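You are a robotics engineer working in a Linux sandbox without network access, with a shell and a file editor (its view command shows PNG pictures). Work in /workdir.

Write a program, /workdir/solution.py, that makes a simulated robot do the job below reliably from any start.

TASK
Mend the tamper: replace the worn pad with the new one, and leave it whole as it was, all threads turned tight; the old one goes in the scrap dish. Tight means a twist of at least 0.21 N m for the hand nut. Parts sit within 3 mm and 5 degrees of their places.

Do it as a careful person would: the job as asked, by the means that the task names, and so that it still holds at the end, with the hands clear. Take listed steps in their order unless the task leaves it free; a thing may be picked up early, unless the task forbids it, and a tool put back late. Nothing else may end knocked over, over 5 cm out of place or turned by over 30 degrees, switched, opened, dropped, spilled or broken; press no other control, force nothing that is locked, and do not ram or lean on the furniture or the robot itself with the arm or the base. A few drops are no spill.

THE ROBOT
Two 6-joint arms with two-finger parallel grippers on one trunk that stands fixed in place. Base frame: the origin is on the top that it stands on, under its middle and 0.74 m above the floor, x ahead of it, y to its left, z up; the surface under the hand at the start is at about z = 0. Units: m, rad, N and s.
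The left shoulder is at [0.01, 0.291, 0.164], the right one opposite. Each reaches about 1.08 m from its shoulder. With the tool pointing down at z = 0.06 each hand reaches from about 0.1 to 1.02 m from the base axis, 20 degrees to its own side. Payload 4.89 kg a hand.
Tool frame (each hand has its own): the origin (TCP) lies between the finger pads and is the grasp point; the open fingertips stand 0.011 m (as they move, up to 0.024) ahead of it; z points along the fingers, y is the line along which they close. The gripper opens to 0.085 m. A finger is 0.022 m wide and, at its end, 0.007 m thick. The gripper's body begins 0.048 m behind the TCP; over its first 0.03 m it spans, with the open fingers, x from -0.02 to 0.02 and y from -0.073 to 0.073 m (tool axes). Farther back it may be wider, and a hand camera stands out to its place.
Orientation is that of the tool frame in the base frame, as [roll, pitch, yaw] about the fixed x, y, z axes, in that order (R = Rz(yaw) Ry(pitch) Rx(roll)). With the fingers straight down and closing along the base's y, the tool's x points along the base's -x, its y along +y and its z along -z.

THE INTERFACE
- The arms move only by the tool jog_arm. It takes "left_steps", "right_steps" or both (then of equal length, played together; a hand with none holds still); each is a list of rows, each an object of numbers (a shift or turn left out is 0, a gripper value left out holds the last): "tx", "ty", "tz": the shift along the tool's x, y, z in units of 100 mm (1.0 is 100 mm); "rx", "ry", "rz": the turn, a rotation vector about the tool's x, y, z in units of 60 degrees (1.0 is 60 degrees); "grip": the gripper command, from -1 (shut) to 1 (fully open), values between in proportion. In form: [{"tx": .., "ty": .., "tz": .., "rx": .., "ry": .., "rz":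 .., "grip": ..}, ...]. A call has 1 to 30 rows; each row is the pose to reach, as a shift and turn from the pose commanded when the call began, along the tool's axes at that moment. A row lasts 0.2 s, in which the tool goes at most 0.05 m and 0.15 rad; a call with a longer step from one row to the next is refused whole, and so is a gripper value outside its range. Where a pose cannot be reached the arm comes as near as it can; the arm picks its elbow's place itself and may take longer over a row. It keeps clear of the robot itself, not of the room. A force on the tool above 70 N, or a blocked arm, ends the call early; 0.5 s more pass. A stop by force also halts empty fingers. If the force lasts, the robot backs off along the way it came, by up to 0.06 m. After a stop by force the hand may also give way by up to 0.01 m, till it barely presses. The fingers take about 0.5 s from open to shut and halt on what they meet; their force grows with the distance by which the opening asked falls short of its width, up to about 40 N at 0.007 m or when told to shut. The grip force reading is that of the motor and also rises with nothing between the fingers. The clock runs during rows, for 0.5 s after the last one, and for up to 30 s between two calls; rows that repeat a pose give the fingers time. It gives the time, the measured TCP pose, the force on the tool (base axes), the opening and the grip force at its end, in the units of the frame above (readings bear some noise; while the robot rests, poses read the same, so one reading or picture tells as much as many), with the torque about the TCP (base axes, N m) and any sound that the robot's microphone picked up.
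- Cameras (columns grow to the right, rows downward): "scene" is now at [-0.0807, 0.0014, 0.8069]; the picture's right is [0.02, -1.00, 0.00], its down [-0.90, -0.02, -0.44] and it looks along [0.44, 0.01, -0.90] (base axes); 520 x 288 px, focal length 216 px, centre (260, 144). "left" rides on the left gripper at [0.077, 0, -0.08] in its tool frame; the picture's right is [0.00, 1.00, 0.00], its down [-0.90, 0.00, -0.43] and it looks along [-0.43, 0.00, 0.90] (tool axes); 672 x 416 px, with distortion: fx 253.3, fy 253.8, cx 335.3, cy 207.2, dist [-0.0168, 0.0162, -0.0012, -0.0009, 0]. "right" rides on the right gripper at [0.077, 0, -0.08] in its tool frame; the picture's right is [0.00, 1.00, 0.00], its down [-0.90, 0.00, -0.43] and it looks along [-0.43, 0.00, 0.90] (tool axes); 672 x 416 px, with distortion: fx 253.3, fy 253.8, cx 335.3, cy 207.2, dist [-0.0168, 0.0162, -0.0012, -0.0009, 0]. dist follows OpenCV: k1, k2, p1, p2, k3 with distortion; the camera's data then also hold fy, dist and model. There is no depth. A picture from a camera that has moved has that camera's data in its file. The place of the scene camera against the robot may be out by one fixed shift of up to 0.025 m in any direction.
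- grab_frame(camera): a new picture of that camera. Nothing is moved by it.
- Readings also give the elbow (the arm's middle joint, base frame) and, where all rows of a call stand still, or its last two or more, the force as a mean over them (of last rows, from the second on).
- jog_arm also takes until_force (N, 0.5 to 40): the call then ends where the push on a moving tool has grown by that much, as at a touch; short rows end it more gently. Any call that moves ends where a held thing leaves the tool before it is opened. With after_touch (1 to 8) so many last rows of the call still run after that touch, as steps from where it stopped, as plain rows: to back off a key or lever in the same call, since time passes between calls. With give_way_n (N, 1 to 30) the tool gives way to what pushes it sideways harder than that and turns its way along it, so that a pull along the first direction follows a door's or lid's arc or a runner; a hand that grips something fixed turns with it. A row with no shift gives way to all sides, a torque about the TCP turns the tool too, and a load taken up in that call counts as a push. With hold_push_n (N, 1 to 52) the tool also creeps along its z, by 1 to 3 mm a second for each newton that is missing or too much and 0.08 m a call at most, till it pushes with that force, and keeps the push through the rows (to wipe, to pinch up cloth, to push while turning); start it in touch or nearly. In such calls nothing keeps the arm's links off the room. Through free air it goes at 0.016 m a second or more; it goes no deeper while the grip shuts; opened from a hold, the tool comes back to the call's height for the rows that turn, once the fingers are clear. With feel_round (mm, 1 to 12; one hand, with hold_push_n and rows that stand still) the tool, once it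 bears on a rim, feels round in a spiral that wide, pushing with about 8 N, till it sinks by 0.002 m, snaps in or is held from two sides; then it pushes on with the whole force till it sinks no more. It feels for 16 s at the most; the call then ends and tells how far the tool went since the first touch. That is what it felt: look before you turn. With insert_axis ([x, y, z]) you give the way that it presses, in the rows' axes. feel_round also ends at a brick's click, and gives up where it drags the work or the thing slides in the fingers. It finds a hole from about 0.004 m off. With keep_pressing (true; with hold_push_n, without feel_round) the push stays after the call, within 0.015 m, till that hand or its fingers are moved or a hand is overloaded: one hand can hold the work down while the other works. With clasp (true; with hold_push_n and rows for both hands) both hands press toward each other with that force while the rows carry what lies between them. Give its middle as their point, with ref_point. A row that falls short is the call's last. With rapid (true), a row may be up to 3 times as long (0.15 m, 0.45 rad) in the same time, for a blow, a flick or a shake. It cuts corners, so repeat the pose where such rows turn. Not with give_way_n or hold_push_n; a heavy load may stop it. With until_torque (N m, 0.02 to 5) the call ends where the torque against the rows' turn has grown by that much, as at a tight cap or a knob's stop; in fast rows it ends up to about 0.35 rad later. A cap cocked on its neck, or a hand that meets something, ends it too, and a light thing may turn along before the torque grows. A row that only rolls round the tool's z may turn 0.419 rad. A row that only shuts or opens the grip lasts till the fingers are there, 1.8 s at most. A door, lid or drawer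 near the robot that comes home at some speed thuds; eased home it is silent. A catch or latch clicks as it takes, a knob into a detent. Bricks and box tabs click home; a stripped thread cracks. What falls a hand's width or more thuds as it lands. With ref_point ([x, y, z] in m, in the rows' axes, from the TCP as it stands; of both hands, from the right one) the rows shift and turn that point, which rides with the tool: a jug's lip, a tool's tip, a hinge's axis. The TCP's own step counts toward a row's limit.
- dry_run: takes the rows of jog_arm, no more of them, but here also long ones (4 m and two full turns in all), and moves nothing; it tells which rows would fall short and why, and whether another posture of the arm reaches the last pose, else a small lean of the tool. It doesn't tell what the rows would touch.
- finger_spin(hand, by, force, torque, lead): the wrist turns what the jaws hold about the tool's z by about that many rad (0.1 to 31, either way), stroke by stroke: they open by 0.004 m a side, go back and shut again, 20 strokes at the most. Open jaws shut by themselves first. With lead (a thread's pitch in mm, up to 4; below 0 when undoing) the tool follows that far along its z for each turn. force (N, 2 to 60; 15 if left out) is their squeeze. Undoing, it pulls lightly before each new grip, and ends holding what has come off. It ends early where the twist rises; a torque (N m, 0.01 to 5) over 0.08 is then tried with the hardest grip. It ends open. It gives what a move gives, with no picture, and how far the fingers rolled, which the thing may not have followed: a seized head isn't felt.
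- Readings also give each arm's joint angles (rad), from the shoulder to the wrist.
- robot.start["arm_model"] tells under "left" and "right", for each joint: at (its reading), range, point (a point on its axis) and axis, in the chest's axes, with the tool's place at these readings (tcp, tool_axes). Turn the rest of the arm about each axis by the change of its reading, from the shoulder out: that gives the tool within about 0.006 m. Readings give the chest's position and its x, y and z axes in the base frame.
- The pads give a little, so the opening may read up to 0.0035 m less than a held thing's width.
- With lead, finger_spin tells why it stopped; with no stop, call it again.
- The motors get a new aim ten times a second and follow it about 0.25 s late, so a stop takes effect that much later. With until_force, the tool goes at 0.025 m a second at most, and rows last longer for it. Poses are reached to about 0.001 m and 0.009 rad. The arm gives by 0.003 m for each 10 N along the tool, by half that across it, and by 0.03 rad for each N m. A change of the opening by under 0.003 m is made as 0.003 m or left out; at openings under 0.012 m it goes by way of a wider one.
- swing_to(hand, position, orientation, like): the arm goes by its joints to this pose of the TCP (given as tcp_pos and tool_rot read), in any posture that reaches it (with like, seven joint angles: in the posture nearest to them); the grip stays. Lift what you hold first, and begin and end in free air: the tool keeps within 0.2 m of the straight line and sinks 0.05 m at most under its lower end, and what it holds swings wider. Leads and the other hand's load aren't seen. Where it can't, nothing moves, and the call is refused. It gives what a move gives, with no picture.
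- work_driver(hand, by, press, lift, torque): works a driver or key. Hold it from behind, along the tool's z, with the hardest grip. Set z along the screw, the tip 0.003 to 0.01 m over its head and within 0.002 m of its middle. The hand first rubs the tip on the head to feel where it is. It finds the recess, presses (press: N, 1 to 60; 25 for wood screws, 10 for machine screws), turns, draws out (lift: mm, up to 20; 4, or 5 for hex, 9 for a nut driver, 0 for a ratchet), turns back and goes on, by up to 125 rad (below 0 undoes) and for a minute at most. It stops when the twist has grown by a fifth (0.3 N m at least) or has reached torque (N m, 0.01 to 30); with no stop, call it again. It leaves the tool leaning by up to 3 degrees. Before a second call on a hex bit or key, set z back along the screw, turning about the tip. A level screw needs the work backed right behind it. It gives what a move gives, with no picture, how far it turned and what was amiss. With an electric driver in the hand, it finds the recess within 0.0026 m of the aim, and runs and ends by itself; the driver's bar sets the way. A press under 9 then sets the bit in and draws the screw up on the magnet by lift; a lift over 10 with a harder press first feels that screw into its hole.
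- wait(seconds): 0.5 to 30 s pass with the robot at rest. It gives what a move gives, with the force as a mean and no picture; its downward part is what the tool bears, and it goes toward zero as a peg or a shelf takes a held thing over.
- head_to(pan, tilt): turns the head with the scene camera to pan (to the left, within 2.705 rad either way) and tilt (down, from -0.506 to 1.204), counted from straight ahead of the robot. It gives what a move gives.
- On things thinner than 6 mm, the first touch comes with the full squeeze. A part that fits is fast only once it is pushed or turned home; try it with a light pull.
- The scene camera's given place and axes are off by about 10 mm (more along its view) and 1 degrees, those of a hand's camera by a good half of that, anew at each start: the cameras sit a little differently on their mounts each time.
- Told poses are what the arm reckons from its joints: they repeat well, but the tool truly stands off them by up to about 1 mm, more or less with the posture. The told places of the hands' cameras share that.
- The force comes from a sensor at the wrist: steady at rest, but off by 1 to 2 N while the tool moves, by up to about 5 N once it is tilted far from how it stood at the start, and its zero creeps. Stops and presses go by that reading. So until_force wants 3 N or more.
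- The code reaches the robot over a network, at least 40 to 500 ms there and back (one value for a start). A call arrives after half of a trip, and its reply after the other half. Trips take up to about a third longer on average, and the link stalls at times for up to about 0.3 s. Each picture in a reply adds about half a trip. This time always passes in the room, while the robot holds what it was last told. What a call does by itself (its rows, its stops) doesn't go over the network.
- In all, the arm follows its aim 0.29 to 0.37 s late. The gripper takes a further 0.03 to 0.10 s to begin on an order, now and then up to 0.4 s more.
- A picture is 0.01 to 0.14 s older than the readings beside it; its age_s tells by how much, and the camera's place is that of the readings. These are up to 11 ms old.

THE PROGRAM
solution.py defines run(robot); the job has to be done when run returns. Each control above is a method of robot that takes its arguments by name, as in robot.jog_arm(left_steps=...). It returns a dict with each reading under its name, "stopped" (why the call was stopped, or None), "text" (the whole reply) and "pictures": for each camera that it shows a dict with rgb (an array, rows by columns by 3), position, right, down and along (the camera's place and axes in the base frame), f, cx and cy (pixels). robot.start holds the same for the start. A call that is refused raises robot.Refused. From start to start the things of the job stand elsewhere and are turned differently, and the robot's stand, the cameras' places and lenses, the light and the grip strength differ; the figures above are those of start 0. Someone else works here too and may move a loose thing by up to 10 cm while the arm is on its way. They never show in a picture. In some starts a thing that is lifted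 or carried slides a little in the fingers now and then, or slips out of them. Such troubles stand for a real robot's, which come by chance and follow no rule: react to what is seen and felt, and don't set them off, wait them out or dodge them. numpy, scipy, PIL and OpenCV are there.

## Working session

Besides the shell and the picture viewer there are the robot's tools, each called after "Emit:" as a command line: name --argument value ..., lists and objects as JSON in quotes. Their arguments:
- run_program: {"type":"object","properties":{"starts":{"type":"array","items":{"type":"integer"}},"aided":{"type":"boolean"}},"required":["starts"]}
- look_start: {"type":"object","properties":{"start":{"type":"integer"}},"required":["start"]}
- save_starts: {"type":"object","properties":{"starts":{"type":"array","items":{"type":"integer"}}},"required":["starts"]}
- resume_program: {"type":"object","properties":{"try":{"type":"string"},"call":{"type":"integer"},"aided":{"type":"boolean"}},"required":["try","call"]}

Start 0 reads:
time_s: 0.0
left_tcp_pos: [0.5546, 0.0856, 0.3841]
left_tool_rot: [-3.14, 0.002, 3.141]
left_wrist_force: [0.1, 0.0, 0.0]
left_ft_torque: [0.01, 0.02, 0.0]
left_finger_gap: 0.0852
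left_finger_force: 0.1
left_joint angles: [0.368, 0.218, 0.0, 1.232, 1.452, 1.571, 0.368]
left_elbow: [0.1431, 0.3801, 0.5789]
right_tcp_pos: [0.4842, -0.2832, 0.3871]
right_tool_rot: [-3.141, 0.0, -3.141]
right_wrist_force: [0.0, 0.2, 0.5]
right_ft_torque: [-0.03, 0.0, 0.01]
right_finger_gap: 0.0852
right_finger_force: 0.0
right_joint angles: [0.007, -0.152, 0.0, 1.607, 1.456, 1.571, 0.005]
right_elbow: [-0.004, -0.413, 0.5839]
chest position: [0.0, 0.0, 0.1638]
chest axes: [[1.0, 0.0, 0.0], [0.0, 1.0, 0.0], [0.0, 0.0, 1.0]]
head pan, tilt: [0.019, 1.119]
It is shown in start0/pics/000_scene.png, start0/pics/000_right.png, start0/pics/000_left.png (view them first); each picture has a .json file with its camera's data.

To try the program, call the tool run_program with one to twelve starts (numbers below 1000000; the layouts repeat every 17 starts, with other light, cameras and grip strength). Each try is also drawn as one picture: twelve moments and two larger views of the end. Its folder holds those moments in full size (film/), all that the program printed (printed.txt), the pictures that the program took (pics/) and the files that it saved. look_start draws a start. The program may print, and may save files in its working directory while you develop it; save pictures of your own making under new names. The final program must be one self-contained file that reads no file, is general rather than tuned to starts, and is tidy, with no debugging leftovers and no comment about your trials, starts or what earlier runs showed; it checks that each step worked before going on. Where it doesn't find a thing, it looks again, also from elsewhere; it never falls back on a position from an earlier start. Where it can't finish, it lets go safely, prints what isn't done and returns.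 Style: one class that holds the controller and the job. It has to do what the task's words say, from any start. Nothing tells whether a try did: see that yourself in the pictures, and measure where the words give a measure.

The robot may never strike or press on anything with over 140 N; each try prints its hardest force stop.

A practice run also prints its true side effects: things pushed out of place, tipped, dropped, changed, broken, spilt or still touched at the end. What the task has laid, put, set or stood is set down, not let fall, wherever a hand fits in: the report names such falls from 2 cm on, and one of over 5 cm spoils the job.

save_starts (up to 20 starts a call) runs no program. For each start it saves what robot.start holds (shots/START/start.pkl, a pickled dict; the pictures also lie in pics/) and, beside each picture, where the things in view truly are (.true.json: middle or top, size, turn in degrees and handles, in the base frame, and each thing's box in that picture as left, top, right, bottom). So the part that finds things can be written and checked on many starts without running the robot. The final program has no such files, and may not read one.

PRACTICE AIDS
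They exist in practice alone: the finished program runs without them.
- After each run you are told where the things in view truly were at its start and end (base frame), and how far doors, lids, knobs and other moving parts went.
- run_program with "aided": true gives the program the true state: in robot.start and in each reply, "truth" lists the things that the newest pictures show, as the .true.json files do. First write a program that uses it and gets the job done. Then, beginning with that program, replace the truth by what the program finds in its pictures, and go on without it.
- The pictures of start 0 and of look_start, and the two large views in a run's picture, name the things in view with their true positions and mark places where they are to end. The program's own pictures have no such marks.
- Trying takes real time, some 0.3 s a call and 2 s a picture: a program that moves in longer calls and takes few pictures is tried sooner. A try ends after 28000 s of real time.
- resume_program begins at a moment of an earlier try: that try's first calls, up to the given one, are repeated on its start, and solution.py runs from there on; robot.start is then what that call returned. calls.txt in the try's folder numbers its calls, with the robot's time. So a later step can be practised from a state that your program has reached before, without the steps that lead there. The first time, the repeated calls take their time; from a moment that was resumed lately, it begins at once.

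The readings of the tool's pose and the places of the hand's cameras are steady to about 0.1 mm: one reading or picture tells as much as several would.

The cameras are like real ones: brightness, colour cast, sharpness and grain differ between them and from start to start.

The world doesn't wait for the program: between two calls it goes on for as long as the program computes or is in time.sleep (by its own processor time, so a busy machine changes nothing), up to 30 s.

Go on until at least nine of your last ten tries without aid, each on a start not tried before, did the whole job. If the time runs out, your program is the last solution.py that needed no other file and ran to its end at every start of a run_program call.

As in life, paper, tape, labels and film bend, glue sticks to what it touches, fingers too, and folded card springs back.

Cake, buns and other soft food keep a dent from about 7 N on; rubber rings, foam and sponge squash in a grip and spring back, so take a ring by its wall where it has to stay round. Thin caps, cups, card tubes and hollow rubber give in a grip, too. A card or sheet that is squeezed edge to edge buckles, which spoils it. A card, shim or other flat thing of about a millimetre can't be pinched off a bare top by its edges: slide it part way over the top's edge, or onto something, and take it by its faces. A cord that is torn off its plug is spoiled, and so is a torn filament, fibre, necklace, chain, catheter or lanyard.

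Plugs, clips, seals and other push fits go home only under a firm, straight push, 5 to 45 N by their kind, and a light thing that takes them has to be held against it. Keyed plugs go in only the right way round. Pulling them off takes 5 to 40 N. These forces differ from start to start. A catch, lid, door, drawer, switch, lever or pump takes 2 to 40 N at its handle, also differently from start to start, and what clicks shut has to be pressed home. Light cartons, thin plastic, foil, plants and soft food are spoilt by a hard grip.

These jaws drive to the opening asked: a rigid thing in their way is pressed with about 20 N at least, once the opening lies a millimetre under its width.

```bash
cd /workdir; ls -laR . | head -50; cat start0/pics/*.json; nproc; python3 --version
```

```text
.:
total 16
drwxr-xr-x  4 agent agent 4096 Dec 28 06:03 .
drwxr-xr-x 22 root  root  4096 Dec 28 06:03 ..
drwxr-xr-x  2 agent agent 4096 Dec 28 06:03 pics
drwxr-xr-x  3 agent agent 4096 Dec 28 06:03 start0

./pics:
total 8
drwxr-xr-x 2 agent agent 4096 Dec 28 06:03 .
drwxr-xr-x 4 agent agent 4096 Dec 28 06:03 ..

./start0:
total 12
drwxr-xr-x 3 agent agent 4096 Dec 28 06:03 .
drwxr-xr-x 4 agent agent 4096 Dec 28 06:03 ..
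drwxr-xr-x 2 agent agent 4096 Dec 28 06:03 pics

./start0/pics:
total 960
drwxr-xr-x 2 agent agent   4096 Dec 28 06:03 .
drwxr-xr-x 3 agent agent   4096 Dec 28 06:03 ..
-rw-r--r-- 1 agent agent    274 Jan  1  1970 000_left.json
-rw-r--r-- 1 agent agent 327130 Jan  1  1970 000_left.png
-rw-r--r-- 1 agent agent    270 Jan  1  1970 000_right.json
-rw-r--r-- 1 agent agent 381555 Jan  1  1970 000_right.png
-rw-r--r-- 1 agent agent    199 Jan  1  1970 000_scene.json
-rw-r--r-- 1 agent agent 247844 Jan  1  1970 000_scene.png
{"position": [0.4772, 0.085, 0.4637], "right": [0.0008, 1.0, -0.0012], "down": [0.902, -0.0003, 0.4317], "along": [0.4317, -0.0014, -0.902], "f": 253.3, "cx": 335.3, "cy": 207.2, "fy": 253.8, "dist": [-0.0168, 0.0162, -0.0012, -0.0009, 0], "model": "radial", "age_s": 0.041}{"position": [0.4069, -0.2826, 0.4678], "right": [0.0009, 1.0, 0.0004], "down": [0.9028, -0.0011, 0.43], "along": [0.43, -0.0, -0.9028], "f": 253.3, "cx": 335.3, "cy": 207.2, "fy": 253.8, "dist": [-0.0168, 0.0162, -0.0012, -0.0009, 0], "model": "radial", "age_s": 0.024}{"position": [-0.0807, 0.0014, 0.8069], "right": [0.0185, -0.9998, 0.0], "down": [-0.8994, -0.0166, -0.4368], "along": [0.4367, 0.0081, -0.8995], "f": 216.0, "cx": 260.0, "cy": 144.0, "age_s": 0.043}2
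Python 3.13.15
```

View /workdir/start0/pics/000_scene.png

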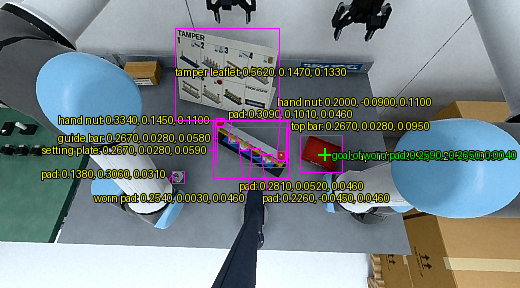

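View /workdir/start0/pics/000_right.png

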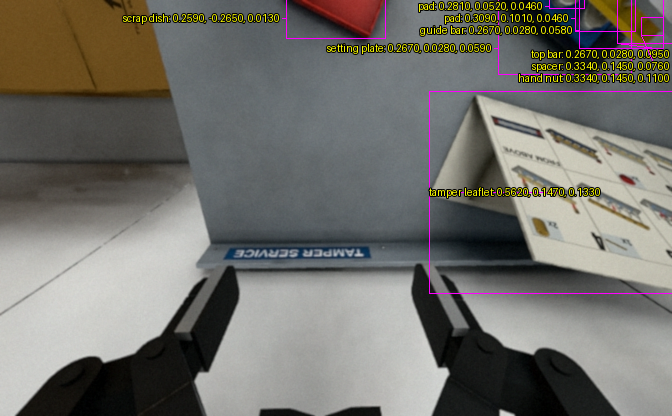

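View /workdir/start0/pics/000_left.png

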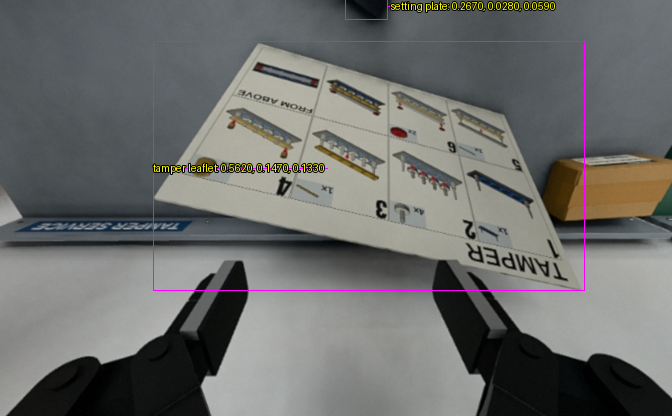

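Emit:
save_starts --starts '[0,1,2,3,4,5,6,7,8,9,10,11,12,13,14,15,16]'

```text
shots/0: start.pkl, pics/000_scene.true.json, pics/000_right.true.json, pics/000_left.true.json
shots/1: start.pkl, pics/000_scene.true.json, pics/000_right.true.json, pics/000_left.true.json
shots/2: start.pkl, pics/000_scene.true.json, pics/000_right.true.json, pics/000_left.true.json
shots/3: start.pkl, pics/000_scene.true.json, pics/000_right.true.json, pics/000_left.true.json
shots/4: start.pkl, pics/000_scene.true.json, pics/000_right.true.json, pics/000_left.true.json
shots/5: start.pkl, pics/000_scene.true.json, pics/000_right.true.json, pics/000_left.true.json
shots/6: start.pkl, pics/000_scene.true.json, pics/000_right.true.json, pics/000_left.true.json
shots/7: start.pkl, pics/000_scene.true.json, pics/000_right.true.json, pics/000_left.true.json
shots/8: start.pkl, pics/000_scene.true.json, pics/000_right.true.json, pics/000_left.true.json
shots/9: start.pkl, pics/000_scene.true.json, pics/000_right.true.json, pics/000_left.true.json
shots/10: start.pkl, pics/000_scene.true.json, pics/000_right.true.json, pics/000_left.true.json
shots/11: start.pkl, pics/000_scene.true.json, pics/000_right.true.json, pics/000_left.true.json
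shots/12: start.pkl, pics/000_scene.true.json, pics/000_right.true.json, pics/000_left.true.json
shots/13: start.pkl, pics/000_scene.true.json, pics/000_right.true.json, pics/000_left.true.json
shots/14: start.pkl, pics/000_scene.true.json, pics/000_right.true.json, pics/000_left.true.json
shots/15: start.pkl, pics/000_scene.true.json, pics/000_right.true.json, pics/000_left.true.json
shots/16: start.pkl, pics/000_scene.true.json, pics/000_right.true.json, pics/000_left.true.json
```

Emit:
look_start --start 1

```text
time_s: 0.0
left_tcp_pos: [0.5824, 0.1841, 0.3035]
left_tool_rot: [-3.142, -0.001, 3.138]
left_wrist_force: [0.3, 0.0, 0.1]
left_ft_torque: [0.0, 0.04, 0.0]
left_finger_gap: 0.0853
left_finger_force: 0.2
left_joint angles: [0.188, 0.159, 0.0, 1.51, 1.667, 1.571, 0.185]
left_elbow: [0.1249, 0.401, 0.5842]
right_tcp_pos: [0.5048, -0.2447, 0.3223]
right_tool_rot: [3.14, 0.002, -3.141]
right_wrist_force: [0.0, 0.2, 0.1]
right_ft_torque: [-0.04, 0.0, 0.0]
right_finger_gap: 0.0853
right_finger_force: 0.1
right_joint angles: [0.091, -0.077, 0.0, 1.709, 1.632, 1.569, 0.091]
right_elbow: [0.0269, -0.416, 0.5878]
chest position: [-0.0, 0.0, 0.1641]
chest axes: [[1.0, -0.0002, 0.0], [0.0002, 1.0, 0.0], [0.0, 0.0, 1.0]]
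head pan, tilt: [0.017, 1.131]
pictures: runs/002_start1/pics/000_scene.png, runs/002_start1/pics/000_right.png, runs/002_start1/pics/000_left.png
```

```bash
cd /workdir; cat shots/0/pics/000_scene.true.json; echo; ls shots/0/pics; python3 -c "
import pickle
d=pickle.load(open('shots/0/start.pkl','rb'))
for k,v in d.items():
    if k=='pictures':
        for c,p in v.items(): print(c,{a:(b if a!='rgb' else b.shape) for a,b in p.items()})
    else: print(k,repr(v))
"
```

```text
{"time_s": 0.0, "things": [{"name": "setting plate", "centre": [0.267, 0.028, 0.059], "size": [0.32, 0.09, 0.118], "yaw": -120.0, "tilt": 0, "foot_top_z": [0.0, 0.118], "box": [213, 120, 289, 178]}, {"name": "pad", "centre": [0.309, 0.101, 0.046], "size": [0.044, 0.044, 0.061], "yaw": -120.0, "tilt": 0, "foot_top_z": [0.015, 0.076], "box": [228, 135, 237, 143]}, {"name": "pad", "centre": [0.281, 0.052, 0.046], "size": [0.044, 0.044, 0.061], "yaw": -120.0, "tilt": 0, "foot_top_z": [0.015, 0.076], "box": [239, 141, 248, 150]}, {"name": "pad", "centre": [0.138, 0.306, 0.031], "size": [0.044, 0.044, 0.061], "yaw": 80.0, "tilt": 0, "foot_top_z": [0.0, 0.061], "box": [172, 171, 184, 183]}, {"name": "pad", "centre": [0.226, -0.045, 0.046], "size": [0.044, 0.044, 0.061], "yaw": -120.0, "tilt": 0, "foot_top_z": [0.015, 0.076], "box": [262, 154, 272, 163]}, {"name": "guide bar", "centre": [0.267, 0.028, 0.058], "size": [0.304, 0.03, 0.012], "yaw": -120.0, "tilt": 0, "foot_top_z": [0.052, 0.064], "box": [217, 127, 286, 167]}, {"name": "top bar", "centre": [0.267, 0.028, 0.095], "size": [0.304, 0.03, 0.014], "yaw": -120.0, "tilt": 0, "foot_top_z": [0.088, 0.102], "box": [215, 121, 287, 163]}, {"name": "spacer", "centre": [0.334, 0.145, 0.076], "size": [0.022, 0.022, 0.024], "yaw": -120.0, "tilt": 0, "foot_top_z":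 [0.064, 0.088]}, {"name": "hand nut", "centre": [0.334, 0.145, 0.11], "size": [0.03, 0.03, 0.017], "yaw": -120.0, "tilt": 0, "foot_top_z": [0.102, 0.119], "box": [216, 118, 224, 126]}, {"name": "hand nut", "centre": [0.2, -0.09, 0.11], "size": [0.03, 0.03, 0.017], "yaw": -120.0, "tilt": 0, "foot_top_z": [0.102, 0.119], "box": [277, 151, 285, 160]}, {"name": "worn pad", "centre": [0.254, 0.003, 0.046], "size": [0.044, 0.044, 0.061], "yaw": -120.0, "tilt": 0, "foot_top_z": [0.015, 0.076], "box": [251, 148, 260, 157]}, {"name": "scrap dish", "top": [0.259, -0.265, 0.004], "size": [0.128, 0.098], "yaw": -112.0}, {"name": "tamper leaflet", "centre": [0.562, 0.147, 0.133], "size": [0.42, 0.193, 0.265], "yaw": -104.0, "tilt": 0, "foot_top_z": [0.0, 0.265], "box": [175, 28, 279, 120]}, {"name": "scrap dish", "centre": [0.259, -0.265, 0.013], "size": [0.14, 0.11, 0.026], "yaw": -112.0, "tilt": 0, "foot_top_z": [0.0, 0.026], "box": [300, 135, 342, 172]}]}
000_left.json
000_left.png
000_left.true.json
000_right.json
000_right.png
000_right.true.json
000_scene.json
000_scene.png
000_scene.true.json
stopped None
text 'time_s: 0.0\nleft_tcp_pos: [0.5546, 0.0856, 0.3841]\nleft_tool_rot: [-3.14, 0.002, 3.141]\nleft_wrist_force: [0.1, 0.0, 0.0]\nleft_ft_torque: [0.01, 0.02, 0.0]\nleft_finger_gap: 0.0852\nleft_finger_force: 0.1\nleft_joint angles: [0.368, 0.218, 0.0, 1.232, 1.452, 1.571, 0.368]\nleft_elbow: [0.1431, 0.3801, 0.5789]\nright_tcp_pos: [0.4842, -0.2832, 0.3871]\nright_tool_rot: [-3.141, 0.0, -3.141]\nright_wrist_force: [0.0, 0.2, 0.5]\nright_ft_torque: [-0.03, 0.0, 0.01]\nright_finger_gap: 0.0852\nright_finger_force: 0.0\nright_joint angles: [0.007, -0.152, 0.0, 1.607, 1.456, 1.571, 0.005]\nright_elbow: [-0.004, -0.413, 0.5839]\nchest position: [0.0, 0.0, 0.1638]\nchest axes: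 [[1.0, 0.0, 0.0], [0.0, 1.0, 0.0], [0.0, 0.0, 1.0]]\nhead pan, tilt: [0.019, 1.119]'
time_s 0.0
left_tcp_pos [0.5546, 0.0856, 0.3841]
left_tool_rot [-3.14, 0.002, 3.141]
left_wrist_force [0.1, 0.0, 0.0]
left_ft_torque [0.01, 0.02, 0.0]
left_finger_gap 0.0852
left_finger_force 0.1
left_joint angles [0.368, 0.218, 0.0, 1.232, 1.452, 1.571, 0.368]
left_elbow [0.1431, 0.3801, 0.5789]
right_tcp_pos [0.4842, -0.2832, 0.3871]
right_tool_rot [-3.141, 0.0, -3.141]
right_wrist_force [0.0, 0.2, 0.5]
right_ft_torque [-0.03, 0.0, 0.01]
right_finger_gap 0.0852
right_finger_force 0.0
right_joint angles [0.007, -0.152, 0.0, 1.607, 1.456, 1.571, 0.005]
right_elbow [-0.004, -0.413, 0.5839]
chest position [0.0, 0.0, 0.1638]
chest axes [[1.0, 0.0, 0.0], [0.0, 1.0, 0.0], [0.0, 0.0, 1.0]]
head pan, tilt [0.019, 1.119]
scene {'position': array([-0.0807,  0.0014,  0.8069]), 'right': array([ 0.0185, -0.9998,  0.    ]), 'down': array([-0.8994, -0.0166, -0.4368]), 'along': array([ 0.4367,  0.0081, -0.8995]), 'f': 216.0, 'cx': 260.0, 'cy': 144.0, 'age_s': 0.043, 'rgb': (288, 520, 3)}
right {'position': array([ 0.4069, -0.2826,  0.4678]), 'right': array([9.e-04, 1.e+00, 4.e-04]), 'down': array([ 0.9028, -0.0011,  0.43  ]), 'along': array([ 0.43  , -0.    , -0.9028]), 'f': 253.3, 'cx': 335.3, 'cy': 207.2, 'fy': 253.8, 'dist': array([-0.0168,  0.0162, -0.0012, -0.0009,  0.    ]), 'model': 'radial', 'age_s': 0.024, 'rgb': (416, 672, 3)}
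left {'position': array([0.4772, 0.085 , 0.4637]), 'right': array([ 8.0e-04,  1.0e+00, -1.2e-03]), 'down': array([ 9.020e-01, -3.000e-04,  4.317e-01]), 'along': array([ 0.4317, -0.0014, -0.902 ]), 'f': 253.3, 'cx': 335.3, 'cy': 207.2, 'fy': 253.8, 'dist': array([-0.0168,  0.0162, -0.0012, -0.0009,  0.    ]), 'model': 'radial', 'age_s': 0.041, 'rgb': (416, 672, 3)}
arm_model {'left': {'at': [0.36809, 0.21869, 0.00017, 1.23168, 1.45229, 1.57027, 0.36861], 'range': [[-2.96706, 2.96706], [-1.65806, 1.95477], [0.0, 0.0], [0.03491, 2.86234], [-1.15192, 4.76475], [-2.96706, 2.96706], [-3.05433, 3.05433]], 'point': [[0.06, 0.42, 0.0], [0.0103, 0.2912, 0.0], [0.0103, 0.2912, 0.0], [0.1435, 0.3803, 0.4149], [0.5066, 0.2403, 0.462], [0.4609, 0.1218, 0.462], [0.5543, 0.0857, 0.3622]], 'axis': [[0.0, 0.0, -1.0], [0.3599, 0.933, 0.0], [0.0, 0.0, 0.0], [0.3599, 0.933, 0.0], [-0.3599, -0.933, 0.0], [0.933, -0.3599, 0.0019], [-0.0016, 0.0012, 1.0]], 'slides': [False, False, False, False, False, False, False], 'tcp': [0.5546, 0.0855, 0.2202], 'tool_axes': [[-1.0, -0.0006, -0.0016], [-0.0006, 1.0, -0.0012], [0.0016, -0.0012, -1.0]]}, 'right': {'at': [0.00628, -0.15167, 0.0, 1.60727, 1.45543, 1.57062, 0.00576], 'range': [[-2.96706, 2.96706], [-1.65806, 1.95477], [0.0, 0.0], [0.03491, 2.86234], [-1.15192, 4.76475], [-2.96706, 2.96706], [-3.05433, 3.05433]], 'point': [[0.06, -0.42, 0.0], [0.0591, -0.282, 0.0], [0.0591, -0.282, 0.0], [-0.0043, -0.4134, 0.4202], [0.3851, -0.411, 0.4653], [0.3843, -0.284, 0.4653], [0.4843, -0.2833, 0.3653]], 'axis': [[0.0, 0.0, 1.0], [-0.0062, 1.0, 0.0], [0.0, 0.0, 0.0], [-0.0062, 1.0, 0.0], [0.0062, -1.0, 0.0], [-1.0, -0.0062, 0.0], [0.0, 0.0002, -1.0]], 'slides': [False, False, False, False, False, False, False], 'tcp': [0.4843, -0.2833, 0.2232], 'tool_axes':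 [[-1.0, -0.0004, 0.0], [-0.0004, 1.0, 0.0002], [0.0, 0.0002, -1.0]]}}
```

```bash
cd /workdir; mkdir -p v; python3 -c "
from PIL import Image
ims=[Image.open(f'shots/{i}/pics/000_scene.png') for i in range(17)]
W=Image.new('RGB',(520*3,288*6))
for i,m in enumerate(ims): W.paste(m,((i%3)*520,(i//3)*288))
W.save('v/scenes.png')
Image.open('shots/0/pics/000_scene.png').crop((130,10,390,220)).resize((1300,1050),Image.LANCZOS).save('v/s0.png')
Image.open('shots/0/pics/000_left.png').rotate(180).crop((70,110,540,390)).resize((1410,840),Image.LANCZOS).save('v/l0.png')
"
```

```text
(no output)
```

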